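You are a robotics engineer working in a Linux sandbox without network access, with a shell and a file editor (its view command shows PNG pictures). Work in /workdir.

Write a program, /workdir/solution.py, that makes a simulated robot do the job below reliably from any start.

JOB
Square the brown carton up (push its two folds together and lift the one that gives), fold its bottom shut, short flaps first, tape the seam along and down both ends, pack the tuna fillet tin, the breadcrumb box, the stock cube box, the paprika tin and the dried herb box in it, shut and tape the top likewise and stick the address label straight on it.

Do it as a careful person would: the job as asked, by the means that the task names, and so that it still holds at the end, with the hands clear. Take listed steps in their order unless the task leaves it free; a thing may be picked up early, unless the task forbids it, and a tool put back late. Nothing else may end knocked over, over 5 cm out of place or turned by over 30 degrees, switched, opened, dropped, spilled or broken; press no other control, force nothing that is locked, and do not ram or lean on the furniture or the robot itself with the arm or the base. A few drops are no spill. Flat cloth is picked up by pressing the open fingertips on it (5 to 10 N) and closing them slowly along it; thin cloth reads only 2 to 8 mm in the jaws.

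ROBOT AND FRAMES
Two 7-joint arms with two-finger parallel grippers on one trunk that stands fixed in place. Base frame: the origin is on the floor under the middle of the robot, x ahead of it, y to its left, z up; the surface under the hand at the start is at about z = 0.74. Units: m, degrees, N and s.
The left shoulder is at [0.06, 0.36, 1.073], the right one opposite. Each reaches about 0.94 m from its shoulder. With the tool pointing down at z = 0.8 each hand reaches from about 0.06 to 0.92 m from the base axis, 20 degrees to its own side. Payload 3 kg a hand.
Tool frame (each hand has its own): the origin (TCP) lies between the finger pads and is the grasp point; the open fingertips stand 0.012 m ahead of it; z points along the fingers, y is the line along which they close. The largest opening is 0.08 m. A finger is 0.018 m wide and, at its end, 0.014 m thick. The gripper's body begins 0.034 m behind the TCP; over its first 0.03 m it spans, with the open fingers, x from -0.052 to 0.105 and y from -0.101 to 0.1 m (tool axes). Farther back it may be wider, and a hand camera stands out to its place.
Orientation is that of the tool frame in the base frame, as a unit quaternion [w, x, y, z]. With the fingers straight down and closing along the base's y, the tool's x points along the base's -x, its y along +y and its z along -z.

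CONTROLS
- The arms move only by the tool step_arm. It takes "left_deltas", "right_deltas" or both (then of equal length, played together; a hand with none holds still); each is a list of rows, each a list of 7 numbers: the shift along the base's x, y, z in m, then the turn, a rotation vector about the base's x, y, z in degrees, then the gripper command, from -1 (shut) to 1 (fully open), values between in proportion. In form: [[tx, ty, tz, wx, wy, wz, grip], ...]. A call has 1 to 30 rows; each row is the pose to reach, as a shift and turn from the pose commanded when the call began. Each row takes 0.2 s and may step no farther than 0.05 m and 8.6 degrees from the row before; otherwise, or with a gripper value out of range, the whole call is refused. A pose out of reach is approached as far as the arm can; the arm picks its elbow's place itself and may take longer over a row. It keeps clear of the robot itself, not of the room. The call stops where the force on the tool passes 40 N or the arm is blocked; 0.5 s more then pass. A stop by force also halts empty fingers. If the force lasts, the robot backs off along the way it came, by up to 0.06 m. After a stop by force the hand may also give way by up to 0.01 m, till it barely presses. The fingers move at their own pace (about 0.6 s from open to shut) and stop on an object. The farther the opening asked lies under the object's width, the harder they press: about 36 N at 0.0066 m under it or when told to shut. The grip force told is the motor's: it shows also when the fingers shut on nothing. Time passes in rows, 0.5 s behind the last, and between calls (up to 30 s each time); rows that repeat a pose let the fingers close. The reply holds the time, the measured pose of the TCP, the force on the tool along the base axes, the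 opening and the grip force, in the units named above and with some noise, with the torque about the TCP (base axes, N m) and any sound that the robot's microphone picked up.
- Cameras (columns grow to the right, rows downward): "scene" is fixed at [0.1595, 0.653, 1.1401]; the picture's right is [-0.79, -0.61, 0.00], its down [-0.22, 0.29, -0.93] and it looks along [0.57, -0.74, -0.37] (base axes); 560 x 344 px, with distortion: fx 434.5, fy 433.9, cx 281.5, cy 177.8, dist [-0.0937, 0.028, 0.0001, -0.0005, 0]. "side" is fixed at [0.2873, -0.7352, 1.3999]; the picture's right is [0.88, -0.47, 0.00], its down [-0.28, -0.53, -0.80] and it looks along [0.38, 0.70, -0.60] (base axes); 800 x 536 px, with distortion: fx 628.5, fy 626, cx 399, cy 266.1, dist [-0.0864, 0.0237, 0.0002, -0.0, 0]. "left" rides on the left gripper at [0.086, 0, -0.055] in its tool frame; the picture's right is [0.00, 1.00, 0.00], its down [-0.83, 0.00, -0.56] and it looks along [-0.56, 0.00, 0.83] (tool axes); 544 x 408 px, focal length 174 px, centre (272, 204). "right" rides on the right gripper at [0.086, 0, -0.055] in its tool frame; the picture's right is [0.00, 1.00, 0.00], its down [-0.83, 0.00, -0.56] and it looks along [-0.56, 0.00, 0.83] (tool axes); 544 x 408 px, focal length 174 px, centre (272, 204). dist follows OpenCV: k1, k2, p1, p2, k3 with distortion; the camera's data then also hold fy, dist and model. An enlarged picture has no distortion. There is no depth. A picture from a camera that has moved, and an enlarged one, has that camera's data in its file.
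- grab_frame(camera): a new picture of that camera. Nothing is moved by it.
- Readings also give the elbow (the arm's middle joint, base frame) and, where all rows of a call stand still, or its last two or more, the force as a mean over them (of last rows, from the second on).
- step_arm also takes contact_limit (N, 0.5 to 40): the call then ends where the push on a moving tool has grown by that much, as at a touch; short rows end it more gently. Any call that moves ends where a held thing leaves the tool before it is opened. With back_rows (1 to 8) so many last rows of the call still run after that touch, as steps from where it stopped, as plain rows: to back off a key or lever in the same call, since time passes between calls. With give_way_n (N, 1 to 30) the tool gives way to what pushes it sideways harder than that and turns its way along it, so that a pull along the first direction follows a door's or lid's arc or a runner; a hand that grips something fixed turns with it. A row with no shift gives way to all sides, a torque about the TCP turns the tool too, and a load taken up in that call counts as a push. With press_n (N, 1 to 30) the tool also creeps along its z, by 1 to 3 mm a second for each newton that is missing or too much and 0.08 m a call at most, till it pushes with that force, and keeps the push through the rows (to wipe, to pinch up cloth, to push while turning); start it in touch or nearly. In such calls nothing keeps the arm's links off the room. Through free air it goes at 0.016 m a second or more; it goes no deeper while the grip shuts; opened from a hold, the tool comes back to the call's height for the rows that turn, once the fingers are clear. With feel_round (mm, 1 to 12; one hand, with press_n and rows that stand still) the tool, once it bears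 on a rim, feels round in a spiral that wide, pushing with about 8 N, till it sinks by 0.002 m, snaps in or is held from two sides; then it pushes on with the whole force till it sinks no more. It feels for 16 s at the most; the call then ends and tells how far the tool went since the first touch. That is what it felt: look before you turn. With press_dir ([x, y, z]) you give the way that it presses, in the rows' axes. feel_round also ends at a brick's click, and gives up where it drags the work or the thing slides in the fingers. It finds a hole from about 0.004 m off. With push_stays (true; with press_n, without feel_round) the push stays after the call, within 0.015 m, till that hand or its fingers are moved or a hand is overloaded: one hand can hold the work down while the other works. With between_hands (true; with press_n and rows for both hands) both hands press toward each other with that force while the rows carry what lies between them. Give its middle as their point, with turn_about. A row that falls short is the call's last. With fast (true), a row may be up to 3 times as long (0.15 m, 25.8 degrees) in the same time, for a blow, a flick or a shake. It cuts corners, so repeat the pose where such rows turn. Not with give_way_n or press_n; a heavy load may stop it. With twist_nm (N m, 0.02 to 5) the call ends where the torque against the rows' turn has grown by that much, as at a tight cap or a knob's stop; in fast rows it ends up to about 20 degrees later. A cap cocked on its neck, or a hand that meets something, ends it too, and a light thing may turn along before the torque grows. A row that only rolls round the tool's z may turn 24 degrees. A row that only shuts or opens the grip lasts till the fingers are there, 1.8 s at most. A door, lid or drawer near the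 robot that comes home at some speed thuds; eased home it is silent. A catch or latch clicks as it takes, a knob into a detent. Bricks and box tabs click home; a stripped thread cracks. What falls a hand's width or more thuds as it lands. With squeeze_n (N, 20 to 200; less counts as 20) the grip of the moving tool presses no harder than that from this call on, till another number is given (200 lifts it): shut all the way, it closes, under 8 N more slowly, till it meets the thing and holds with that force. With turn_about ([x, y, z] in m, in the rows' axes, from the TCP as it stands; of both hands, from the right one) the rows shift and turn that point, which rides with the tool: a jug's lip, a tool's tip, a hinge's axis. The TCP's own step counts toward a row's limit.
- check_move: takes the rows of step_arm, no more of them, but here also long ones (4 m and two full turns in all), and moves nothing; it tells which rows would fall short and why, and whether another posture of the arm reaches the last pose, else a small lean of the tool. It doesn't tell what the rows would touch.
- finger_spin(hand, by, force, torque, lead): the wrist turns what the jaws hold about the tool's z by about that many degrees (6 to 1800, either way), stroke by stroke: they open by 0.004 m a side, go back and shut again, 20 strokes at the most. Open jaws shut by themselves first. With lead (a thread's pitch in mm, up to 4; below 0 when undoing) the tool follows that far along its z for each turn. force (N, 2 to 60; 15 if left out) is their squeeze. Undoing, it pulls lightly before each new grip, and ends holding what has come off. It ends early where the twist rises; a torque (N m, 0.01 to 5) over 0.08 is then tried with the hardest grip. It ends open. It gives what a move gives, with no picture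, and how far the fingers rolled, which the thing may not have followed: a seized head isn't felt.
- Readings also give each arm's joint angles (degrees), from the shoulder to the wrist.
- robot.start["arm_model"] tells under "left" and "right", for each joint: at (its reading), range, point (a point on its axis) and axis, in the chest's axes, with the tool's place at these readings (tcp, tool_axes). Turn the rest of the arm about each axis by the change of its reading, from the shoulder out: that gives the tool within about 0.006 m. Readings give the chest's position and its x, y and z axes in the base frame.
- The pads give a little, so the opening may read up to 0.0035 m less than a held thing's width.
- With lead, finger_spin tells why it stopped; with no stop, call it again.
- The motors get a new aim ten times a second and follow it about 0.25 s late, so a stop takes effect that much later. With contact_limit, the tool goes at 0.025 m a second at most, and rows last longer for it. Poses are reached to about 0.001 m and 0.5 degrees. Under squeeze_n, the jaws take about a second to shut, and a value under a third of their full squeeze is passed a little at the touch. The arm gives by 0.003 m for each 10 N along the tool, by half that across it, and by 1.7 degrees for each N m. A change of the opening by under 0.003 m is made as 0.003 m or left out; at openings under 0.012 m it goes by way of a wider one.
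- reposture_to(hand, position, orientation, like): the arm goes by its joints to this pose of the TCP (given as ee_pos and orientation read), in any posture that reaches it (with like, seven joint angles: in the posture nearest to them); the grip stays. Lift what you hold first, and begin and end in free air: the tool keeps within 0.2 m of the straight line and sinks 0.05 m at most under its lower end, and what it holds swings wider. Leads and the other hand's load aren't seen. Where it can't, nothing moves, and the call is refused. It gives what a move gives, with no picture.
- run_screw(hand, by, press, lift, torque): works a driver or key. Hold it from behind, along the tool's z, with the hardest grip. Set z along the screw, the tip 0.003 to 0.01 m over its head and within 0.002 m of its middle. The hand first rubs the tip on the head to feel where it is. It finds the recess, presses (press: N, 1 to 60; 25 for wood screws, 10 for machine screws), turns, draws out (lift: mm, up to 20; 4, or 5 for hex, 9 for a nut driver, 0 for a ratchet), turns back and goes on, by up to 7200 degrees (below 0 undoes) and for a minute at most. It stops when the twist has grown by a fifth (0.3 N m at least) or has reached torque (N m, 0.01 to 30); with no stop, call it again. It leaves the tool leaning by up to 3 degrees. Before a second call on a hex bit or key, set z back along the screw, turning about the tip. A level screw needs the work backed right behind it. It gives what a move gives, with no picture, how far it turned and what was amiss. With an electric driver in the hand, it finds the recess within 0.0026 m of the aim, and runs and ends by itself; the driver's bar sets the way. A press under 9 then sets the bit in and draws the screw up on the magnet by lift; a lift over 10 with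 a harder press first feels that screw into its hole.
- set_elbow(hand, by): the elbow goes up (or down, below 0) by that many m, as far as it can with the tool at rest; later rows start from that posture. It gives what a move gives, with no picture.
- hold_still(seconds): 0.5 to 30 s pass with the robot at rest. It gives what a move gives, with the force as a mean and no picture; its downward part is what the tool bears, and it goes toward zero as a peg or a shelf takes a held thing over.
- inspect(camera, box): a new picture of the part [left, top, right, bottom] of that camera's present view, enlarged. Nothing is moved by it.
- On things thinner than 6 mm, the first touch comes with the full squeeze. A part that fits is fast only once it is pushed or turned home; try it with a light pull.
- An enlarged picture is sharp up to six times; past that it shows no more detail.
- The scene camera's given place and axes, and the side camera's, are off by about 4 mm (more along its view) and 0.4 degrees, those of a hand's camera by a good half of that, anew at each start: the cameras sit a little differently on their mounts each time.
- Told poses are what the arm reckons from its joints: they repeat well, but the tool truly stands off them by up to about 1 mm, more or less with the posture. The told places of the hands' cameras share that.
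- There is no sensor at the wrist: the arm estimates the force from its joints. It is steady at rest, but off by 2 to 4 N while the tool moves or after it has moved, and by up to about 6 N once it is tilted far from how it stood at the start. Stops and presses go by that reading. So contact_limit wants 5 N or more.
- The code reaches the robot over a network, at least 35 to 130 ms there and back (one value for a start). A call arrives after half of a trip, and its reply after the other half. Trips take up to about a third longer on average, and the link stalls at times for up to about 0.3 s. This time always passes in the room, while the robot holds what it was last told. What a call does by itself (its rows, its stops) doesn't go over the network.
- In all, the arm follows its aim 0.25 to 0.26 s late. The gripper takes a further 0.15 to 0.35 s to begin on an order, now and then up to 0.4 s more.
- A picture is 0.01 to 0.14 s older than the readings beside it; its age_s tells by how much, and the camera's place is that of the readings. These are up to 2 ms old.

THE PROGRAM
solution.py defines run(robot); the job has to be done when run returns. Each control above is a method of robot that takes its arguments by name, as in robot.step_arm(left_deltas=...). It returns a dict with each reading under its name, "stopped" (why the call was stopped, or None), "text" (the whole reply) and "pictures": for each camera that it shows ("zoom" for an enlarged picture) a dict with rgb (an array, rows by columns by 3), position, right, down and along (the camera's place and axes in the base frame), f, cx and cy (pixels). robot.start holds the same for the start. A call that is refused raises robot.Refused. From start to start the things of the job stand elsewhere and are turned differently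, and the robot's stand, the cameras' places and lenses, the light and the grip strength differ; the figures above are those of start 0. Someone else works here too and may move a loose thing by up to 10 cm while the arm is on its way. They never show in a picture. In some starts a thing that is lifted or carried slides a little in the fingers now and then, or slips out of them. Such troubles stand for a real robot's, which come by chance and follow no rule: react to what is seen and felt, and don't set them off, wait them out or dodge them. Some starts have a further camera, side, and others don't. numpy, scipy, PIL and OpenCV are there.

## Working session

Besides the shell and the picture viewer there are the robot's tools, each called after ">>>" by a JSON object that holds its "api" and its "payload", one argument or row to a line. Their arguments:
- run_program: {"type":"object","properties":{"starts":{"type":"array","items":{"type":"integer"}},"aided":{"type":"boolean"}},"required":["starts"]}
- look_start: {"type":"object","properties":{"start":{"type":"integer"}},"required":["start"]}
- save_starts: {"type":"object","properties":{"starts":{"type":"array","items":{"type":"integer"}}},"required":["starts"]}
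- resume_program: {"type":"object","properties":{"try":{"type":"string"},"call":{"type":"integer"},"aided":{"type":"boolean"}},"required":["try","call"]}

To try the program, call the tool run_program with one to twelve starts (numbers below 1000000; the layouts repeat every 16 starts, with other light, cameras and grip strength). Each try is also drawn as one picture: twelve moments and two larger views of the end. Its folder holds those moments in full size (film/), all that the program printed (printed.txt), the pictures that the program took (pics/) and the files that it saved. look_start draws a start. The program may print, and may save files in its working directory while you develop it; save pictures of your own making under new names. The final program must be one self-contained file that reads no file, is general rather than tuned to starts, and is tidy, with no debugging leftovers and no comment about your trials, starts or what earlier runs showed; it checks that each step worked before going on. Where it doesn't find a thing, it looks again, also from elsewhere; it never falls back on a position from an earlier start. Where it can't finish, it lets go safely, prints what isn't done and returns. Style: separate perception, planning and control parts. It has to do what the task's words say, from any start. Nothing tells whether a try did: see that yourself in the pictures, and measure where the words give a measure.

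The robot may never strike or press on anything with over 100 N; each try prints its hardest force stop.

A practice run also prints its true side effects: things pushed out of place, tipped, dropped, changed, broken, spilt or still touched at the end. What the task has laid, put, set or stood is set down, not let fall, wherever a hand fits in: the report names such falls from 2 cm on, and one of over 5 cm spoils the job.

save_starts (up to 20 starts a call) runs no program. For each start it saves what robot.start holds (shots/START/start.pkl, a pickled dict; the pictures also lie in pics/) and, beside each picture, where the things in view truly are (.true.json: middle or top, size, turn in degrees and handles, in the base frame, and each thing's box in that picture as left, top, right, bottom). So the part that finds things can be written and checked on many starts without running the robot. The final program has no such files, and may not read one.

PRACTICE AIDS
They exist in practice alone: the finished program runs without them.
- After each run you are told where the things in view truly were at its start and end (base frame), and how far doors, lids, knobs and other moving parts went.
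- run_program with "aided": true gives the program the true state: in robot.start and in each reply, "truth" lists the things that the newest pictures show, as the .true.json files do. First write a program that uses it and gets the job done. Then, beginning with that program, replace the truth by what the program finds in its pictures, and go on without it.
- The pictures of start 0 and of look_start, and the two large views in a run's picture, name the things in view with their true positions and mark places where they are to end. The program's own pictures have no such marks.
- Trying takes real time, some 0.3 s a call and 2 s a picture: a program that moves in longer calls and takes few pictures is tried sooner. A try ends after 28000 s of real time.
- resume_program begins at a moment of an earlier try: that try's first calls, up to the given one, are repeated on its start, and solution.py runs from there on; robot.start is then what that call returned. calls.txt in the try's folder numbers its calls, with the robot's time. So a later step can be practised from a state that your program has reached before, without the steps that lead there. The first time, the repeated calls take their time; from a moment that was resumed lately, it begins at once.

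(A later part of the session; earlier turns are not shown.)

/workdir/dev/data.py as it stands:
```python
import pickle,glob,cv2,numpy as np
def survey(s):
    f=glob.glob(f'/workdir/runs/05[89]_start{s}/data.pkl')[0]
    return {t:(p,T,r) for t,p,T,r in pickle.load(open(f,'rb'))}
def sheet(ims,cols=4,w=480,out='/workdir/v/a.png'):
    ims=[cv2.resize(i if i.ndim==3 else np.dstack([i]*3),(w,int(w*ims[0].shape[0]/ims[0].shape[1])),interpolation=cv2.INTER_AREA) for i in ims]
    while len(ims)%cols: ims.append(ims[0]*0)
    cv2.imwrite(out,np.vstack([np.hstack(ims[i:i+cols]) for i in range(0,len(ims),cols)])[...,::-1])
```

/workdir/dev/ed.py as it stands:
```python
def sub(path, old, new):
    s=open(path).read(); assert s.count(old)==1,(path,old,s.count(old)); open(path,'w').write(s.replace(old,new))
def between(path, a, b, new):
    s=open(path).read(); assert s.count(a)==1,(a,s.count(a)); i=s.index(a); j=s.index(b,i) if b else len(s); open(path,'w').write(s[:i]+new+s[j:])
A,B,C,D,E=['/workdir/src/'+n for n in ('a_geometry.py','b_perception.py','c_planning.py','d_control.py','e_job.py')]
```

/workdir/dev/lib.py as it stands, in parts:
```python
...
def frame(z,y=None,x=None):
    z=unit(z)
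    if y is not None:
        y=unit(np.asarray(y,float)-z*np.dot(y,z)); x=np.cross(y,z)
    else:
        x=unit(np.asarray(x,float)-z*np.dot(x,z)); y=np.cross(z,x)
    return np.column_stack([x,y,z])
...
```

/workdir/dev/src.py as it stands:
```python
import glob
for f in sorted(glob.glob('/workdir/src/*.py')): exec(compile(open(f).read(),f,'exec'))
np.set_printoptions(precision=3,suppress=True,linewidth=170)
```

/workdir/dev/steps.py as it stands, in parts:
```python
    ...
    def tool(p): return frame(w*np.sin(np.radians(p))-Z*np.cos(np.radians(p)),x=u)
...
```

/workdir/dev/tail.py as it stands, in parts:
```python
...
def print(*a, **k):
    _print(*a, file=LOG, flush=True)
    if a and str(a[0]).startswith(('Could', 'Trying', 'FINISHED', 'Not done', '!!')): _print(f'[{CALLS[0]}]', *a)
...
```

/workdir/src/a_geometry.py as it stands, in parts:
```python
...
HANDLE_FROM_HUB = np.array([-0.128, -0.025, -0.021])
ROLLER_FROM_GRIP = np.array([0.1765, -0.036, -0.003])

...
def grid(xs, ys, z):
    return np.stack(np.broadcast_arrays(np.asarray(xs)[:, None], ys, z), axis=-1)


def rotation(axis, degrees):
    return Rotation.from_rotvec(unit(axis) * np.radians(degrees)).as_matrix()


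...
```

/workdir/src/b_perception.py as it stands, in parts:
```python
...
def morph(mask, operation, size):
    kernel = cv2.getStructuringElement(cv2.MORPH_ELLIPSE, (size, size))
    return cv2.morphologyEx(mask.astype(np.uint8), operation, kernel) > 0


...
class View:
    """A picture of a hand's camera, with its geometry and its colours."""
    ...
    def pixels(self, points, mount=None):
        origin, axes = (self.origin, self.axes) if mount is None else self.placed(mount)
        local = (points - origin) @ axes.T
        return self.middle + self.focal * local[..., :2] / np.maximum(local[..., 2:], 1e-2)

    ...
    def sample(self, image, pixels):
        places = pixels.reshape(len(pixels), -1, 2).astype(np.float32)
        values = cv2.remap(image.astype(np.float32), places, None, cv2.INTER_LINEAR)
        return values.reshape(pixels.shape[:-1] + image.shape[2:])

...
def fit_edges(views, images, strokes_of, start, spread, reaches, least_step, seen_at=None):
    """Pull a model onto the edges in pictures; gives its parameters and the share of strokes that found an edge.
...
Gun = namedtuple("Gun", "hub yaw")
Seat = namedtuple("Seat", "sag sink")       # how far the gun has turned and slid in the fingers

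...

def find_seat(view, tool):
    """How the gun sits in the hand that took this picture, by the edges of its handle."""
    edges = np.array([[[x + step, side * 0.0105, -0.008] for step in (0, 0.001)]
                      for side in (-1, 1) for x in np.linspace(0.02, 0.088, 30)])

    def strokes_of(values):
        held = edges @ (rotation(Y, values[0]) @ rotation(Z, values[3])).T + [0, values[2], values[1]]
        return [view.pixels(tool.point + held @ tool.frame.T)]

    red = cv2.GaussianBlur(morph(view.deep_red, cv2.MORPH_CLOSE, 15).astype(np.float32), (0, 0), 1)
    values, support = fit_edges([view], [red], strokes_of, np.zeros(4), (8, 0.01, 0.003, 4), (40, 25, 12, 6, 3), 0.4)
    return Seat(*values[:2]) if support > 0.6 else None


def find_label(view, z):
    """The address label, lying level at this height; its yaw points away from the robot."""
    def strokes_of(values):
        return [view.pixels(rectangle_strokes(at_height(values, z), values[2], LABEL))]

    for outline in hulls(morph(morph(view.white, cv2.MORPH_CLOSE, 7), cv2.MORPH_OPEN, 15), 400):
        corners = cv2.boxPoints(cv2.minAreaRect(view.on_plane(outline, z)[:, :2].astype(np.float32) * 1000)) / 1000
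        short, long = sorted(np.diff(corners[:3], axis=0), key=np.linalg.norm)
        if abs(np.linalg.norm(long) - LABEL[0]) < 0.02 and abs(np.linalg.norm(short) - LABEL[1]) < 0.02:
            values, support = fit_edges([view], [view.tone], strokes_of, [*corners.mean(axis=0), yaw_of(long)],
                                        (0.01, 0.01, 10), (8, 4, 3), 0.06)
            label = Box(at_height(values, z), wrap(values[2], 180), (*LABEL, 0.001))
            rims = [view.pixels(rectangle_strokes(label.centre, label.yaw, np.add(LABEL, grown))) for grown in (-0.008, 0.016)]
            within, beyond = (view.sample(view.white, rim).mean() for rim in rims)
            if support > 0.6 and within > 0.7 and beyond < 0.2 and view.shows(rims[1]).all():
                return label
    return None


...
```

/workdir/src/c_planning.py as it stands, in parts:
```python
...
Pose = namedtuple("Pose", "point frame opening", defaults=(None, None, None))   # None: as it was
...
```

```bash
cd /workdir; cat dev/tail.py; cat build.py; cat dev/pr.sh; ls runs | tail -8
```

```text
# ------------------------------ dev tail ------------------------------
import pickle, time as _time
np.set_printoptions(precision=3, suppress=True, linewidth=200)
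DATA = []; TRUTH = {}; CALLS = [0]
_print = print; LOG = open('log.txt', 'w')
def print(*a, **k):
    _print(*a, file=LOG, flush=True)
    if a and str(a[0]).startswith(('Could', 'Trying', 'FINISHED', 'Not done', '!!')): _print(f'[{CALLS[0]}]', *a)
class Spy:
    def __init__(s, r): s.r = r; s.start = r.start; s.Refused = r.Refused
    def __getattr__(s, n):
        def f(**k):
            CALLS[0] += 1
            out = getattr(s.r, n)(**k)
            if n in ('inspect', 'grab_frame'):
                TRUTH.clear(); TRUTH.update({t['name']: t for t in out.get('truth', [])})
                s.pic = next(iter(out['pictures'].values()))
            elif n in ('step_arm', 'reposture_to', 'set_elbow'):
                import traceback
                who = [f.name for f in traceback.extract_stack() if hasattr(Job, f.name)]
                H = [h for h in HANDS if h + '_deltas' in k or k.get('hand') == h]
                o = ' '.join(f"{h[0].upper()} p{np.array(out[h+'_ee_pos'])} F{np.round(out[h+'_wrist_force']).astype(int)} o{out[h+'_opening']*1000:.0f} q{','.join(str(round(q)) for q in out[h+'_joint angles'])}" for h in H)
                ex = [l[:150] for l in out['text'].splitlines() if l.startswith('heard') or 'out of reach' in l or 'itself' in l]
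                print(f"  [{CALLS[0]}] {who[-1] if who else ''} {o}", *ex, (out['stopped'] or '')[:90])
            return out
        return f
def true_carton(T, guess):
    F = {k.split()[2] + ' ' + k.split()[3]: t for k, t in T.items() if k.startswith('brown carton') and k.endswith('flap')}
    if 'brown carton' not in T: return None
    C = T['brown carton']; f = np.array(C['centre'])
    sk = T['brown carton right wall']['now'] if 'brown carton right wall' in T else (180 - T['brown carton back wall']['now'] if 'brown carton back wall' in T else None)
    if sk is None: return None
    u = heading(C['yaw'])
    if C['tilt'] < 30:
        m = f + u * WIDTH / 2 * cos(sk)
        return Carton(m[0], m[1], C['yaw'], sk, lying=True)
    on_flaps = f[2] > 0.83; end = 'bottom' if on_flaps else 'top'
    piv = {k.split()[0]: np.array(t['pivot']) for k, t in F.items()}
    for k, t in F.items():
        if k.endswith(end): piv[k.split()[0]] = np.array(t['pivot'])
    piv['front'] = f
    if 'brown carton back wall' in T: piv['back'] = np.array(T['brown carton back wall']['centre'])
    m = (piv['front'] + piv['back']) / 2 if 'back' in piv else (piv['left'] + piv['right']) / 2
    yaw = wrap(C['yaw'], 180)
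    s = (piv['front'] - m) * [1, 1, 0]; s = unit(s) * np.sign(s[1])
    sk = sk if (heading(yaw) @ s > 0) == (sk < 90) else 180 - sk
    folds = list(guess.flaps)
    for k, t in F.items():
        if k.endswith(end):
            d = np.array(t['pivot']) - m
            name = ('left' if d[1] > 0 else 'right') if k.split()[0] in ('front', 'back') else ('far' if d[0] > 0 else 'near')
            folds[WALLS.index(name)] = t['now']
    return Carton(m[0], m[1], yaw, sk, on_flaps=on_flaps, flaps=tuple(folds))
SUPPORT = [0]; _fit = fit_carton
def fit_carton(*a, **k):
    r = _fit(*a, **k); SUPPORT[0] = r[1]; return r
_fc = find_carton
def find_carton(*a, **k):
    r = _fc(*a, **k); SUPPORT[0] = r[1]; return r
def noisy(f):
    def g(*a, **k):
        r = f(*a, **k); print(f'   {f.__name__} [{CALLS[0]}]', np.array(r) if isinstance(r, Seat) else r); return r
    return g
find_seat, tape_cover, lies_in = map(noisy, (find_seat, tape_cover, lies_in))
def show(c):
    return 'None' if c is None else f"({c.x:.4f},{c.y:.4f}) yaw {c.yaw:.1f} skew {c.skew:.1f} flaps {np.round(c.flaps).astype(int)}"
def dev_run(robot, first=0, last=99, oracle=False, save=True, setup=None):
    spy = Spy(robot); job = Job(spy); pics = []
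    for name in ('wide', 'zoom'):
        def wrapit(orig):
            def f(hand, *a):
                v = orig(hand, *a); import traceback
                who = [f.name for f in traceback.extract_stack() if hasattr(Job, f.name)]
                pics.append(dict(TRUTH))
                if save: DATA.append(dict(call=CALLS[0], who=who, hand=hand, picture=v.picture, truth=dict(TRUTH), mount=job.eyes.mounts[hand], gains=job.eyes.gains[hand], pose=tuple(job.arms.pose(hand)), mat=job.mat))
                return v
            return f
        setattr(job.eyes, name, wrapit(getattr(job.eyes, name)))
    def spy_locate(orig):
        def f(*a, **k):
            pics.clear(); n = len(DATA); guess = a[0] if a else Carton(0, 0, 0)
            try: c = orig(*a, **k)
            except Stalled as e:
                if not oracle: raise
                print('   locate stalled', e); c = None
            T = {}
            for t in pics: T.update(t)
            t = true_carton(T, guess) if T else None
            if T and t is None or (T and not t.lying and sum(k.endswith('flap') for k in T) < 4 and oracle):
                spy.grab_frame(camera='scene'); T.update(TRUTH); t = true_carton(T, guess)
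            print(f'   LOCATE [{CALLS[0]}] seen', show(c), f's{SUPPORT[0]:.2f} | true', show(t))
            for d in DATA[n:]: d['guess'] = guess.__dict__; d['true'] = t and t.__dict__; d['group'] = n
            if oracle and t: job.carton = c = t
            return c
        return f
    job.locate = spy_locate(job.locate); job.locate_flat = spy_locate(job.locate_flat)
    if setup: setup(job)
    t0 = _time.time()
    try:
        if 'experiment' in globals(): experiment(job)
        steps = job.steps()
        for i, (title, step) in list(enumerate(steps))[first:last + 1]:
            print(f'== {i} {title} [{CALLS[0]}] t={job.arms.reading["t"]} real {_time.time()-t0:.0f}')
            pickle.dump(dict(mat=job.mat, mounts=job.eyes.mounts, gains=job.eyes.gains, carton=job.carton and job.carton.__dict__, gun=job.gun and tuple(job.gun), goods=list(job.goods)), open(f'state{i}.pkl', 'wb'))
            if not job.attempt(title, step): break
            if 'tape' in title:
                c = job.carton
                for sign in (-1, 1):
                    job.arms.travel({'right': within_reach('right', Pose(c.lid + c.along * sign * 0.11 + Z * 0.09, down(90 + 90 * sign)))}, c.lid[2] + 0.15)
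                    job.eyes.zoom('right', Box(c.lid + c.along * sign * END - Z * 0.03, 0, (0.03, 0.16, 0.1)).corners()); DATA[-1]['who'] = ['endcheck']; DATA[-1]['carton'] = c.__dict__
                job.arms.park('right')
        else:
            if first < 99: job.let_go(); print('FINISHED', CALLS[0])
    finally:
        if save: pickle.dump(DATA, open('data.pkl', 'wb'))
        print('\n'.join(['.' * 150] * 0))
def resumed(path, park=False):
    def setup(job):
        S = pickle.load(open(path, 'rb')); job.mat = S['mat']; job.eyes.mounts = S['mounts']; job.eyes.gains = S['gains']
        job.carton = S['carton'] and Carton(**S['carton']); job.gun = Gun(*S['gun'])
        for h in HANDS:
            if job.arms.reading[h + '_grasp_force'] > 3: job.arms.aim[h] = job.arms.aim[h]._replace(opening=0.0)
        job.goods = dict.fromkeys(S['goods']); job.clutter = Clutter(job.mat)
        if park:
            for h in HANDS: job.arms.park(h)
    return setup
"""python build.py            -> final solution.py
   python build.py 'args'     -> with the dev tail, calling dev_run(robot, args)"""
import glob,sys
s=''.join(open(f).read() for f in sorted(glob.glob('/workdir/src/*.py')))
if len(sys.argv)>1: s+=open('/workdir/dev/tail.py').read()+f'\ndef run(robot): dev_run(robot, {sys.argv[1]})\n'
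if len(sys.argv)>2: s+='\ndef experiment(job):\n    arms=job.arms\n'+''.join('    '+l for l in open(sys.argv[2]))
compile(s,'solution.py','exec'); open('/workdir/solution.py','w').write(s); print(len(s.splitlines()),'lines')
#!/bin/bash
# pr.sh run_dir_prefix from to [width] [q]: compact log lines
awk -v a=$2 -v b=$3 '{ if (match($0,/\[[0-9]+\]/)) n=substr($0,RSTART+1,RLENGTH-2)+0; if (n>=a && n<=b) print }' /workdir/runs/$1/log.txt | sed -E 's/ +/ /g; s/\[ /[/g; s/([^0-9])0\./\1./g' | ( [ -z "$5" ] && sed -E 's/ q[-0-9,]+//g' || cat ) | cut -c1-${4:-200}
070_start14
071_start0
072_start14
073_start14
074_start14
075_start0
076_start1
076_start12
```

```bash
cd /workdir; dev/pr.sh 076_start1 85 240 170
```

```text
 [85] fold_long_flap R p[.688 -.454 .934] F[-1 -1 -1] o60 
 [86] fold_long_flap R p[.684 -.342 .928] F[1 -8 5] o60 
 [87] shut_long_flaps R p[.684 -.341 .925] F[0 -7 11] o60 
 [88] shut_long_flaps L p[.565 -.31 .929] F[2 -1 5] o60 
 [89] shut_long_flaps L p[.565 -.31 .925] F[1 0 11] o60 
 [90] shut_long_flaps R p[.686 -.418 .999] F[-2 -1 0] o60 
 [91] locate R p[.636 -.481 1.11 ] F[-2 -2 -3] o80 
 LOCATE [92] seen (.6359,-.3130) yaw -1.0 skew 92.2 flaps [90 90 90 90] s.60 | true (.6410,-.3115) yaw 3.0 skew 91.0 flaps [90 90 90 90]
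 [93] search R p[.66 -.606 1.05 ] F[-2 0 0] o80 
 [95] take_gun R p[.656 -.665 .921] F[-1 -1 0] o50 
 [97] take_gun R p[.664 -.666 .816] F[-2 0 0] o50 
 [98] take_gun R p[.664 -.665 .771] F[-1 -2 0] o50 
 [99] take_gun R p[.664 -.666 .772] F[-1 0 6] o22 
 [100] take_gun R p[.664 -.666 1.021] F[-4 -1 -6] o22 
 [101] lay_tape R p[.6 -.483 1.12 ] F[-2 -3 -5] o22 
 [102] lay_tape R p[.792 -.349 1.119] F[0 -1 -5] o22 
 find_seat [103] [-.396 .003]
 [104] roll R p[.792 -.323 1.049] F[-1 -2 -4] o22 
 [105] roll R p[.783 -.322 1.05 ] F[1 -2 0] o22 heard: thud 
 [106] roll R p[.782 -.322 1.05 ] F[1 -2 2] o22 
 [107] roll R p[.78 -.321 1.05 ] F[2 -3 2] o22 
 [108] roll R p[.778 -.322 1.05 ] F[3 -1 2] o22 
 [109] roll R p[.776 -.322 1.05 ] F[1 -1 0] o22 
 [110] roll R p[.774 -.322 1.05 ] F[-1 -1 0] o22 
 [111] roll R p[.772 -.322 1.05 ] F[1 -2 1] o22 
 [112] roll R p[.77 -.322 1.05 ] F[0 -2 3] o22 
 [113] roll R p[.768 -.321 1.05 ] F[0 -2 3] o22 
 [114] roll R p[.766 -.322 1.05 ] F[2 -2 2] o22 
 [115] roll R p[.764 -.322 1.05 ] F[1 -2 2] o22 
 [116] put_gun_back R p[.76 -.492 1.169] F[0 -3 -5] o22 
 [117] put_gun_back R p[.62 -.54 1.074] F[-2 -1 -5] o22 
 [118] put_gun_back R p[.664 -.666 .852] F[-4 -2 1] o22 
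 find_seat [119] None
 [120] put_gun_back R p[.664 -.666 .852] F[-1 -1 -1] o50 
 [121] put_gun_back R p[.664 -.665 1.101] F[-2 0 -1] o50 
Could not shut and tape the bottom: the tape does not take.
 [122] let_go L p[.528 -.277 .998] F[0 -4 3] o60 
 [123] let_go L p[.64 .62 1.079] F[-2 -1 1] o60 
 [124] let_go R p[.641 -.62 1.08 ] F[0 0 0] o50 
 [125] locate L p[.637 -.142 1.11 ] F[2 -1 1] o80 R p[.636 -.483 1.11 ] F[-2 0 -2] o80 
 [128] locate L p[.636 -.044 1.109] F[-3 0 2] o80 
 LOCATE [128] seen (.6328,-.3081) yaw 3.5 skew 90.1 flaps [29 61 81 57] s.56 | true (.6370,-.3065) yaw 4.0 skew 89.9 flaps [87 52 87 52]
 [129] fold_long_flap L p[.629 -.254 .957] F[-2 0 1] o60 
 [130] fold_long_flap L p[.632 -.276 .927] F[-1 1 5] o60 
 [131] fold_long_flap R p[.687 -.364 .96 ] F[-2 -2 0] o60 
 [132] fold_long_flap R p[.686 -.338 .926] F[-2 -6 2] o60 
 [133] shut_long_flaps R p[.686 -.338 .925] F[-2 -8 11] o60 
 [134] shut_long_flaps L p[.562 -.311 .928] F[2 -2 6] o60 
 [135] shut_long_flaps L p[.562 -.311 .925] F[0 -2 12] o60 
 [136] shut_long_flaps R p[.69 -.415 .999] F[-2 0 -2] o60 
 [137] locate R p[.633 -.478 1.11 ] F[-1 -1 -1] o80 
 [139] locate R p[.633 -.478 1.11 ] F[-1 -1 -1] o80 
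 LOCATE [140] seen (.6287,-.3140) yaw 3.6 skew 93.3 flaps [90 90 90 90] s.80 | true (.6340,-.3115) yaw 4.0 skew 92.4 flaps [90 90 90 90]
 [141] search R p[.66 -.607 1.05 ] F[-2 0 -1] o80 
 [143] take_gun R p[.753 -.673 .921] F[-2 0 -1] o50 
 [145] take_gun R p[.763 -.673 .816] F[-1 -1 0] o50 
 [146] take_gun R p[.762 -.673 .771] F[-3 -2 -1] o50 
 [147] take_gun R p[.762 -.672 .771] F[-3 0 -2] o22 
 [148] take_gun R p[.762 -.672 1.021] F[0 0 -5] o22 
 [149] lay_tape R p[.6 -.484 1.119] F[-1 -2 -6] o22 
 [150] lay_tape R p[.786 -.338 1.119] F[-2 -4 -6] o22 
 find_seat [151] [-.901 .002]
 [152] roll R p[.785 -.309 1.049] F[-4 -3 -5] o22 
 [153] roll R p[.777 -.31 1.049] F[0 -1 -4] o22 
 [154] roll R p[.775 -.31 1.049] F[1 -2 -4] o22 
 [155] roll R p[.773 -.309 1.05 ] F[2 -3 -5] o22 heard: rip 
 [156] roll R p[.772 -.309 1.062] F[2 -1 -8] o22 heard: rip 
 [157] roll R p[.772 -.309 1.08 ] F[2 -2 -4] o22 
 [158] roll R p[.772 -.309 1.08 ] F[4 -2 -3] o22 heard: rip 
 [159] roll R p[.688 -.315 1.102] F[-2 -1 1] o22 heard: rip 
 [160] roll R p[.688 -.315 1.102] F[-2 -2 6] o22 
 [161] roll R p[.688 -.315 1.101] F[-2 -2 10] o22 
 [162] roll R p[.687 -.315 1.101] F[-2 -3 11] o22 
 [163] roll R p[.687 -.315 1.101] F[-2 -2 15] o22 
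 [164] roll R p[.687 -.315 1.1 ] F[-3 -2 19] o22 
 [165] roll R p[.688 -.314 1.1 ] F[-4 -2 22] o22 
 [166] roll R p[.688 -.314 1.099] F[-6 -2 24] o22 
 [167] roll R p[.691 -.315 1.084] F[5 -3 -2] o24 
 [168] put_gun_back R p[.699 -.484 1.204] F[0 -2 -4] o22 heard: snap 
 [169] put_gun_back R p[.676 -.572 1.051] F[0 0 -5] o22 
 [170] put_gun_back R p[.762 -.674 .851] F[-2 1 -4] o22 
 find_seat [171] [-.027 .003]
 [172] put_gun_back R p[.762 -.673 .79 ] F[0 -1 -5] o22 
 [173] put_gun_back R p[.762 -.673 .773] F[-2 0 -6] o22 
 [174] put_gun_back R p[.762 -.673 .773] F[-2 -1 -1] o50 
 [175] put_gun_back R p[.762 -.673 1.023] F[-2 1 -1] o50 
Could not shut and tape the bottom: the tape does not take.
 [176] let_go L p[.524 -.278 .997] F[3 -5 2] o60 
 [177] let_go L p[.64 .62 1.079] F[-1 -1 1] o60 
 [178] let_go L p[.64 .619 1.08 ] F[0 -1 2] o60 
 [179] let_go R p[.64 -.62 1.081] F[-3 0 -1] o50 
 [180] locate L p[.629 -.144 1.109] F[0 2 1] o80 R p[.628 -.485 1.11 ] F[1 -1 0] o80 
 [183] locate L p[.629 -.044 1.11 ] F[-2 -3 1] o80 
 LOCATE [183] seen (.6269,-.3101) yaw .8 skew 92.8 flaps [30 92 86 89] s.62 | true (.6305,-.3090) yaw 3.0 skew 92.4 flaps [90 90 90 90]
 [184] fold_long_flap L p[.623 -.272 .938] F[-1 0 2] o60 
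 [185] fold_long_flap L p[.623 -.279 .926] F[-1 -3 4] o60 
 [186] fold_long_flap R p[.681 -.349 .941] F[-1 -3 -2] o60 
 [187] fold_long_flap R p[.681 -.342 .926] F[-2 -1 2] o60 
 [188] shut_long_flaps R p[.681 -.341 .926] F[-5 -2 13] o60 
 [189] shut_long_flaps L p[.556 -.309 .927] F[1 -2 4] o60 
 [190] shut_long_flaps L p[.555 -.31 .925] F[0 -3 12] o60 
 [191] shut_long_flaps R p[.681 -.42 1. ] F[-1 0 -1] o60 
 [192] locate R p[.626 -.48 1.11 ] F[-2 -2 -1] o80 
 LOCATE [193] seen (.6272,-.3111) yaw 2.4 skew 92.2 flaps [90 90 90 90] s.60 | true (.6305,-.3095) yaw 3.0 skew 92.4 flaps [90 90 90 90]
 [194] search R p[.66 -.606 1.05 ] F[-1 -1 0] o80 
 [196] take_gun R p[.752 -.671 .921] F[-1 -3 -2] o50 
 [198] take_gun R p[.761 -.672 .817] F[-2 0 0] o50 
 [199] take_gun R p[.762 -.671 .772] F[-2 0 -1] o50 
 [200] take_gun R p[.762 -.671 .772] F[0 -1 1] o22 
 [201] take_gun R p[.762 -.671 1.021] F[-2 -1 -5] o22 
 [202] lay_tape R p[.6 -.482 1.12 ] F[-1 -2 -3] o22 
 [203] lay_tape R p[.784 -.339 1.119] F[0 -4 -4] o22 
 find_seat [204] [.943 .003]
 [205] roll R p[.783 -.312 1.05 ] F[-1 -3 -2] o22 
 [206] roll R p[.775 -.312 1.05 ] F[0 -3 -5] o22 
 [207] roll R p[.773 -.312 1.05 ] F[1 -3 -5] o22 
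 [208] roll R p[.771 -.312 1.049] F[1 -3 -5] o22 
 [209] roll R p[.77 -.312 1.049] F[2 -2 -3] o22 
 [210] roll R p[.768 -.312 1.049] F[4 0 -4] o22 heard: rip 
 [211] roll R p[.767 -.312 1.062] F[3 -1 -5] o22 heard: rip 
 [212] roll R p[.767 -.312 1.081] F[2 -3 -7] o22 heard: rip 
 [213] roll R p[.687 -.315 1.102] F[-2 -4 -2] o22 heard: rip 
 [214] roll R p[.686 -.315 1.101] F[-4 -5 4] o22 
 [215] roll R p[.686 -.315 1.101] F[-3 -5 7] o22 
 [216] roll R p[.686 -.315 1.101] F[-4 -5 11] o22 
 [217] roll R p[.686 -.315 1.101] F[-4 -4 13] o22 
 [218] roll R p[.686 -.316 1.1 ] F[-4 -4 17] o22 
 [219] roll R p[.687 -.315 1.099] F[1 -2 14] o22 
 [220] roll R p[.688 -.316 1.089] F[2 -5 0] o23 
 [221] roll R p[.688 -.316 1.088] F[3 -4 2] o23 
 [222] put_gun_back R p[.694 -.485 1.204] F[0 -2 -5] o22 heard: snap 
 [223] put_gun_back R p[.665 -.557 1.06 ] F[-1 -1 -4] o22 
 [224] put_gun_back R p[.762 -.672 .852] F[-1 0 -2] o22 
 find_seat [225] [1.766 .004]
 [226] put_gun_back R p[.762 -.671 .79 ] F[0 -1 -4] o22 
 [227] put_gun_back R p[.762 -.671 .775] F[-2 -2 -5] o22 
 [228] put_gun_back R p[.762 -.67 .774] F[-2 -2 2] o50 
 [229] put_gun_back R p[.762 -.671 1.024] F[-2 1 0] o50 
Could not shut and tape the bottom: the tape does not take.
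 [230] let_go L p[.52 -.274 .998] F[1 -2 2] o60 
 [231] let_go L p[.64 .62 1.079] F[-1 0 1] o60 
 [232] let_go R p[.64 -.621 1.081] F[0 0 0] o50 
```

```bash
cd /workdir; grep "^==" runs/076_start12/log.txt runs/075_start0/log.txt; ls runs/076_start1; nproc; sed -n 95,125p runs/076_start1/calls.txt | cut -c1-150
```

```text
runs/076_start12/log.txt:== 0 look the bench over [0] t=0.0 real 0
runs/076_start12/log.txt:== 1 square the carton up [10] t=16.2 real 15
runs/076_start12/log.txt:== 2 stand the carton on end [87] t=172.1 real 181
runs/076_start12/log.txt:== 3 fold the bottom's short flaps [101] t=201.4 real 222
runs/076_start12/log.txt:== 4 shut and tape the bottom [131] t=260.8 real 315
runs/076_start12/log.txt:== 5 turn the carton over [218] t=423.7 real 617
runs/076_start12/log.txt:== 6 spread the top's long flaps [236] t=471.9 real 674
runs/076_start12/log.txt:== 7 pack the tuna fillet tin [245] t=491.7 real 701
runs/076_start12/log.txt:== 8 pack the breadcrumb box [272] t=553.5 real 764
runs/076_start12/log.txt:== 9 pack the stock cube box [305] t=629.9 real 844
runs/076_start12/log.txt:== 10 pack the paprika tin [370] t=771.5 real 1002
runs/076_start12/log.txt:== 11 pack the dried herb box [404] t=846.7 real 1090
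calls.txt
data.pkl
film
film.png
log.txt
mounts.pkl
pics
printed.txt
solution.py
state0.pkl
state1.pkl
state2.pkl
state3.pkl
state4.pkl
2
95 201.4 s step_arm
96 201.5 s inspect
97 202.8 s step_arm
98 205.8 s step_arm
99 207.8 s step_arm
100 211.4 s step_arm
101 218.0 s step_arm
102 222.4 s step_arm
103 222.4 s grab_frame
104 224.3 s step_arm
105 225.2 s step_arm
106 226.0 s step_arm
107 226.8 s step_arm
108 227.6 s step_arm
109 228.4 s step_arm
110 229.2 s step_arm
111 229.9 s step_arm
112 230.7 s step_arm
113 231.5 s step_arm
114 232.3 s step_arm
115 233.1 s step_arm
116 236.1 s step_arm
117 242.7 s step_arm
118 246.2 s step_arm
119 246.3 s grab_frame
120 248.3 s step_arm
121 251.1 s step_arm
122 253.4 s step_arm
123 259.2 s step_arm
124 261.0 s step_arm
125 266.4 s step_armgrep: runs/075_start0/log.txt: No such file or directory
```

```bash
cd /workdir; cat > dev/t_a.py <<'E'
import pickle,sys
exec(open('/workdir/dev/data.py').read())
D=pickle.load(open('/workdir/runs/076_start1/data.pkl','rb'))
ims=[d['picture']['rgb'] for d in D if d['call'] in (103,119,151,171)]
sheet(ims,2,544)
for d in D:
    if d['call'] in (94,96,103,119,142,144,195): 
        print(d['call'],d['who'][-1],{k:(v.get('centre'),v.get('yaw'),v.get('tilt')) for k,v in d['truth'].items() if 'gun' in k or 'dispenser' in k})
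E
python dev/t_a.py
```

```text
94 search {}
96 take_gun {'red tape gun': ([0.703, -0.643, 0.769], 12.0, 0)}
103 look_at_seat {'red tape gun': ([0.813, -0.346, 1.079], 0.0, 90)}
119 look_at_seat {}
142 search {}
144 take_gun {'red tape gun': ([0.798, -0.647, 0.769], 18.0, 0)}
195 search {}
```

View /workdir/v/a.png

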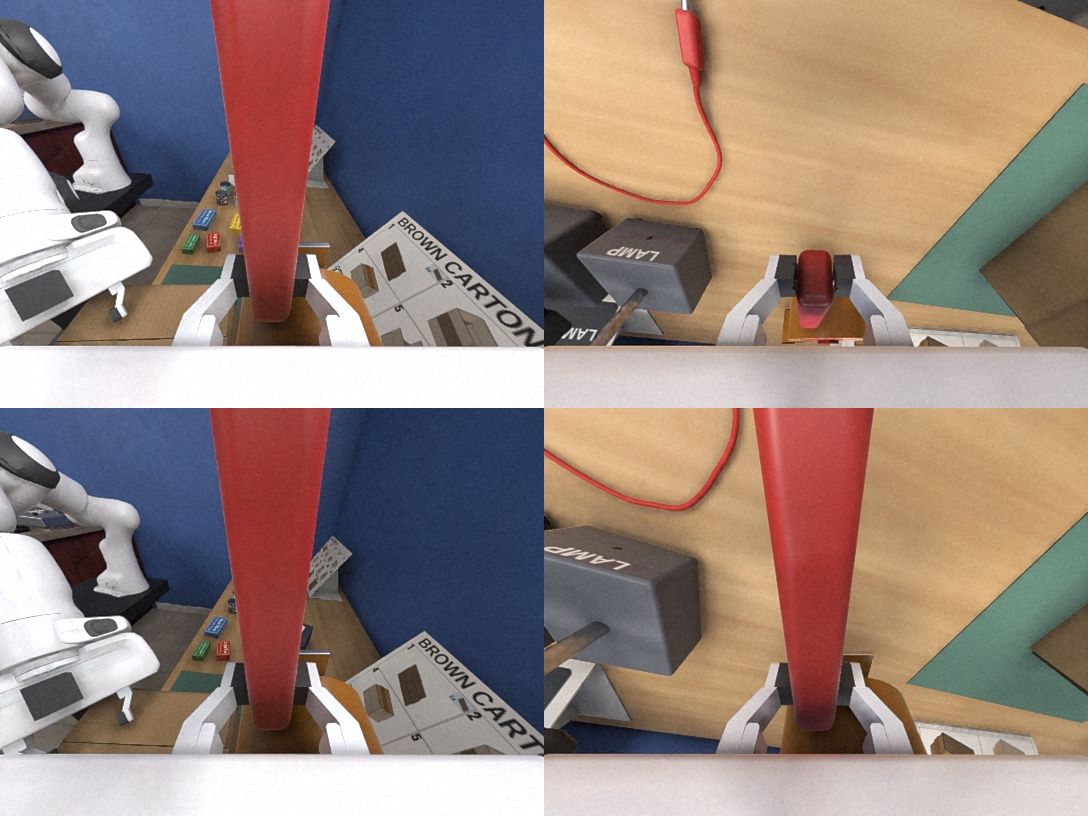

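```bash
cd /workdir; cat dev/t_hand.py; cat > dev/e.py <<'E'
exec(open('/workdir/dev/ed.py').read())
sub(B,'Seat = namedtuple("Seat", "sag sink")       # how far the gun has turned and slid in the fingers',
 'Seat = namedtuple("Seat", "sag sink slide")     # how far the gun has turned, and slid along the fingers and its handle')
between(B,'def find_seat(','def find_label(','''def find_seat(view, tool):
    """How the gun sits in the hand that took this picture, by the edges and ends of its handle."""
    red = cv2.GaussianBlur(morph(view.deep_red, cv2.MORPH_CLOSE, 15).astype(np.float32), (0, 0), 1)
    edges = np.array([[[x + step, side * 0.0105, -0.008] for step in (0, 0.001)]
                      for side in (-1, 1) for x in np.linspace(0.02, 0.088, 30)])

    def pixels_of(points, values):
        held = points @ (rotation(Y, values[0]) @ rotation(Z, values[3])).T + [0, values[2], values[1]]
        return view.pixels(tool.point + held @ tool.frame.T)

    def red_stretch(values):
        spine = grid(np.arange(-0.07, 0.09, 0.0005), [0], -0.008)[:, 0]
        return spine[view.sample(red, pixels_of(spine, values)) > 0.5, 0]

    stretch = red_stretch(np.zeros(4))
    if len(stretch) < 20:
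        return None
    if stretch.max() < 0.08:
        return Seat(0, 0, HANDLE_ENDS[1] - stretch.max())
    values, support = fit_edges([view], [red], lambda v: [pixels_of(edges, v)], np.zeros(4), (8, 0.01, 0.003, 4),
                                (40, 25, 12, 6, 3), 0.4)
    return Seat(*values[:2], HANDLE_ENDS[0] - red_stretch(values).min()) if support > 0.6 else None


''')
sub(A,'ROLLER_FROM_GRIP = ','HANDLE_ENDS = (-0.030, 0.120)                   # along the tool\'s x, when it is held\nROLLER_FROM_GRIP = ')
E
python dev/e.py; cat > dev/t_hand2.py <<'E'
import pickle,glob,sys
exec(open('/workdir/dev/src.py').read())
np.set_printoptions(precision=4,suppress=True)
for f in sorted(glob.glob('/workdir/runs/0[67]*/data.pkl')+glob.glob('/workdir/runs/0[89]*/data.pkl')):
    try: D=pickle.load(open(f,'rb'))
    except Exception: continue
    for d in D:
        if isinstance(d,dict) and 'who' in d and d['who'][-1] in('look_at_seat',):
            v=View(d['picture'],d['gains'],d['mount']); tool=Pose(*d['pose'])
            t=d['truth'].get('red tape gun')
            s=find_seat(v,tool)
            rel=(np.array(t['centre'])-tool.point)@tool.frame if t else None
            print(f.split('/')[3],d['call'],s and np.array(s),'true rel',rel, None if s is None or t is None else round(-rel[0]-s.slide,4))
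E
python dev/t_hand2.py
```

```text
import pickle,sys
exec(open('/workdir/dev/src.py').read())
sys.path.insert(0,'/workdir/dev'); from data import sheet
def seat_handle(view, pose):
    def strokes_of(values):
        sides = [[[x + step, side * 0.0105, -0.008] for step in (0, 0.001)] for side in (-1, 1) for x in np.linspace(0.02, 0.088, 30)]
        end = [[[-0.018, y + step, -0.0115] for step in (0, 0.001)] for y in np.linspace(-0.004, 0.003, 8)]
        local = values[:3] + np.array(sides + end) @ Rotation.from_rotvec(np.radians([0, *values[3:]])).as_matrix().T
        return [view.pixels(pose[0] + local @ pose[1].T)]
    red = cv2.GaussianBlur(morph(view.deep_red, cv2.MORPH_CLOSE, 15).astype(np.float32), (0, 0), 1)
    v, s = fit_edges([view], [red], strokes_of, np.zeros(5), (0.01, 0.003, 0.01, 8, 4), (40, 25, 12, 6, 3), 0.4)
    im = view.picture['rgb'].copy(); im[red > .5] //= 2
    for p in strokes_of(v)[0][:, 0]: cv2.circle(im, tuple(np.round(p).astype(int)), 1, (0, 255, 0), -1)
    IM.append(im)
    return v[:3] * 1000, v[3:], round(s, 2)
IM=[]
for run in sys.argv[1:]:
  for d in pickle.load(open(run + '/data.pkl', 'rb')):
    v = View(d['picture'], d['gains'], d['mount']); t = d['truth'].get('red tape gun')
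    if d['picture']['f'] < 200: print(d['call'], *seat_handle(v, d['pose']), t and (t['tilt'], t['centre']))
sheet(IM[:2]+IM[6:8]+IM[-4:],4,400)Traceback (most recent call last):
  File "/workdir/dev/t_hand2.py", line 8, in <module>
    if isinstance(d,dict) and 'who' in d and d['who'][-1] in('look_at_seat',):
                                             ~~~~~~~~^^^^
IndexError: list index out of range
```

```bash
cd /workdir; sed -i "s/d\['who'\]\[-1\] in('look_at_seat',)/(d['who'][-1:]==['look_at_seat'] or (not d['who'] and d['picture']['f']<200))/" dev/t_hand2.py; python dev/t_hand2.py
```

```text
073_start14 1 [-2.0383 -0.0054  0.012 ] true rel [-0.038   0.0169 -0.0021] 0.026
073_start14 3 [-1.2851 -0.0052  0.0185] true rel [-0.0376  0.0173 -0.0029] 0.0191
073_start14 5 [ 4.8751 -0.0038  0.04  ] true rel [-0.0382  0.017   0.0016] -0.0018
073_start14 8 [ 5.312  -0.0047 -0.0055] true rel [-0.0387  0.0172  0.0015] 0.0442
073_start14 11 [ 5.5308 -0.0045 -0.004 ] true rel [-0.0378  0.0184  0.0012] 0.0418
073_start14 24 [ 4.7149 -0.0055 -0.008 ] true rel [-0.0388  0.0171  0.0011] 0.0468
074_start14 5 [-1.6918 -0.0057  0.013 ] true rel [-0.0384  0.0173 -0.0026] 0.0254
074_start14 7 [ 6.6602 -0.0046 -0.    ] true rel [-0.0385  0.0175  0.0022] 0.0385
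074_start14 9 [-0.782  -0.0055 -0.0105] true rel [-0.0383  0.0173 -0.002 ] 0.0488
074_start14 14 [-1.6723 -0.0054  0.0135] true rel [-0.0346  0.0173 -0.0023] 0.0211
074_start14 16 [ 4.3749 -0.0044 -0.0075] true rel [-0.035   0.0173  0.0006] 0.0425
074_start14 18 [-1.0327 -0.0055  0.0145] true rel [-0.0355  0.0173 -0.0018] 0.021
074_start14 23 [-1.3879 -0.001   0.0285] true rel [-0.0354  0.0178  0.0023] 0.0069
074_start14 25 [-0.8836 -0.0006 -0.0125] true rel [-0.036   0.0171  0.0026] 0.0485
074_start14 27 [-1.2525 -0.0012  0.028 ] true rel [-0.0353  0.0177  0.0026] 0.0073
074_start14 32 [-0.8268 -0.0097  0.0075] true rel [-0.0369  0.0175 -0.0069] 0.0294
074_start14 34 [ 3.077  -0.0092  0.0145] true rel [-0.0366  0.017  -0.0048] 0.0221
074_start14 36 [-0.369  -0.0098  0.003 ] true rel [-0.0368  0.0176 -0.0067] 0.0338
074_start14 41 [-0.6765 -0.0132 -0.0055] true rel [-0.0349  0.0177 -0.0111] 0.0404
074_start14 43 [ 4.1806 -0.0131 -0.002 ] true rel [-0.0359  0.0174 -0.009 ] 0.0379
074_start14 45 [ 0.1379 -0.0133 -0.0085] true rel [-0.0355  0.0174 -0.011 ] 0.044
074_start14 50 [-0.9697  0.0035 -0.0125] true rel [-0.0349  0.0176  0.0069] 0.0474
074_start14 52 [-0.417   0.0043 -0.0115] true rel [-0.0352  0.0174  0.007 ] 0.0467
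074_start14 54 [-0.9574  0.0033 -0.0145] true rel [-0.035   0.0166  0.0071] 0.0495
075_start0 100 [ 2.0351 -0.0019 -0.013 ] true rel [-0.0339  0.0172  0.0017] 0.0469
075_start0 149 [-0.0833 -0.0044 -0.0175] true rel [-0.0336  0.0168  0.0036] 0.0511
076_start1 103 [-0.3963  0.0033 -0.0105] true rel [-0.0416  0.0176  0.0034] 0.0521
076_start1 119 [0.     0.     0.0775] true rel None None
076_start1 151 [-0.9011  0.0017 -0.0125] true rel [-0.0408  0.0175  0.0028] 0.0533
076_start1 171 [-0.0267  0.003  -0.005 ] true rel [-0.0429  0.0183  0.0021] 0.0479
076_start1 204 [ 0.9429  0.0034 -0.0125] true rel [-0.0408  0.0173  0.0052] 0.0533
076_start1 225 [ 1.7658  0.0038 -0.0065] true rel [-0.0423  0.0181  0.005 ] 0.0488
076_start12 155 [-0.1515  0.0017 -0.0105] true rel [-0.0376  0.0175  0.0032] 0.0481
076_start12 203 [-1.0644  0.0007 -0.013 ] true rel [-0.0383  0.0181  0.0026] 0.0513
```

```bash
cd /workdir; cat > dev/t_a.py <<'E'
import pickle,glob,sys
exec(open('/workdir/dev/src.py').read())
exec(open('/workdir/dev/data.py').read())
ims=[]
for f,calls in (('073_start14',(1,5,8)),('074_start14',(23,25,34)),('075_start0',(100,149)),('076_start1',(103,171)),('076_start12',(155,203))):
    for d in pickle.load(open(f'/workdir/runs/{f}/data.pkl','rb')):
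        if d['call'] in calls:
            v=View(d['picture'],d['gains'],d['mount'])
            im=d['picture']['rgb'][270:350,232:312].astype(float)
            ims.append(cv2.resize(np.clip(255*(im/255)**0.6,0,255).astype(np.uint8),(240,240),interpolation=cv2.INTER_NEAREST))
            rgb=(d['picture']['rgb'].astype(float)/255*d['gains'])[:,266:278].mean(axis=1)
            r,g,b=rgb.T; tot=r+g+b+.01
            print(f,d['call'],' '.join(f'{x:.0f}' for x in ((g-(r+b)/2)/tot*250)[296:345:3]))
sheet(ims,6,240)
E
python dev/t_a.py
```

```text
073_start14 1 -50 -48 -47 -45 -42 -37 -33 -32 -28 -27 -30 -9 -9 -10 -9 -9 -9
073_start14 5 -48 -46 -44 -43 -40 -37 -33 -29 -27 -28 -28 -11 -10 -11 -11 -11 -12
073_start14 8 -36 -34 -32 -28 -25 -24 -22 -21 -21 -20 -15 -6 -5 -6 -5 -6 -6
074_start14 23 -48 -47 -44 -43 -39 -37 -37 -13 -6 -6 -7 -8 -8 -8 -8 -8 -7
074_start14 25 -52 -48 -48 -46 -41 -34 -33 -11 -7 -8 -8 -8 -9 -9 -8 -9 -9
074_start14 34 -46 -45 -45 -44 -44 -43 -40 -36 -29 -22 -17 -14 -12 -13 -16 -12 -12
075_start0 100 -44 -43 -40 -38 -37 -34 -37 -24 -9 -9 -6 -7 -7 -6 -5 -5 -5
075_start0 149 -53 -52 -49 -48 -44 -44 -40 -30 -11 -7 -7 -9 -10 -9 -9 -10 -8
076_start1 103 -40 -38 -36 -35 -35 -35 -33 -33 -22 -10 -9 -5 -5 -6 -6 -7 -11
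076_start1 171 -50 -48 -46 -46 -45 -40 -36 -36 -36 -24 -7 -8 -9 -6 -8 -12 -18
076_start12 155 -43 -42 -40 -40 -38 -38 -36 -35 -12 -6 -7 -7 -6 -5 -6 -6 -6
076_start12 203 -51 -50 -48 -48 -43 -40 -37 -35 -17 -5 -6 -5 -5 -5 -5 -5 -4
```

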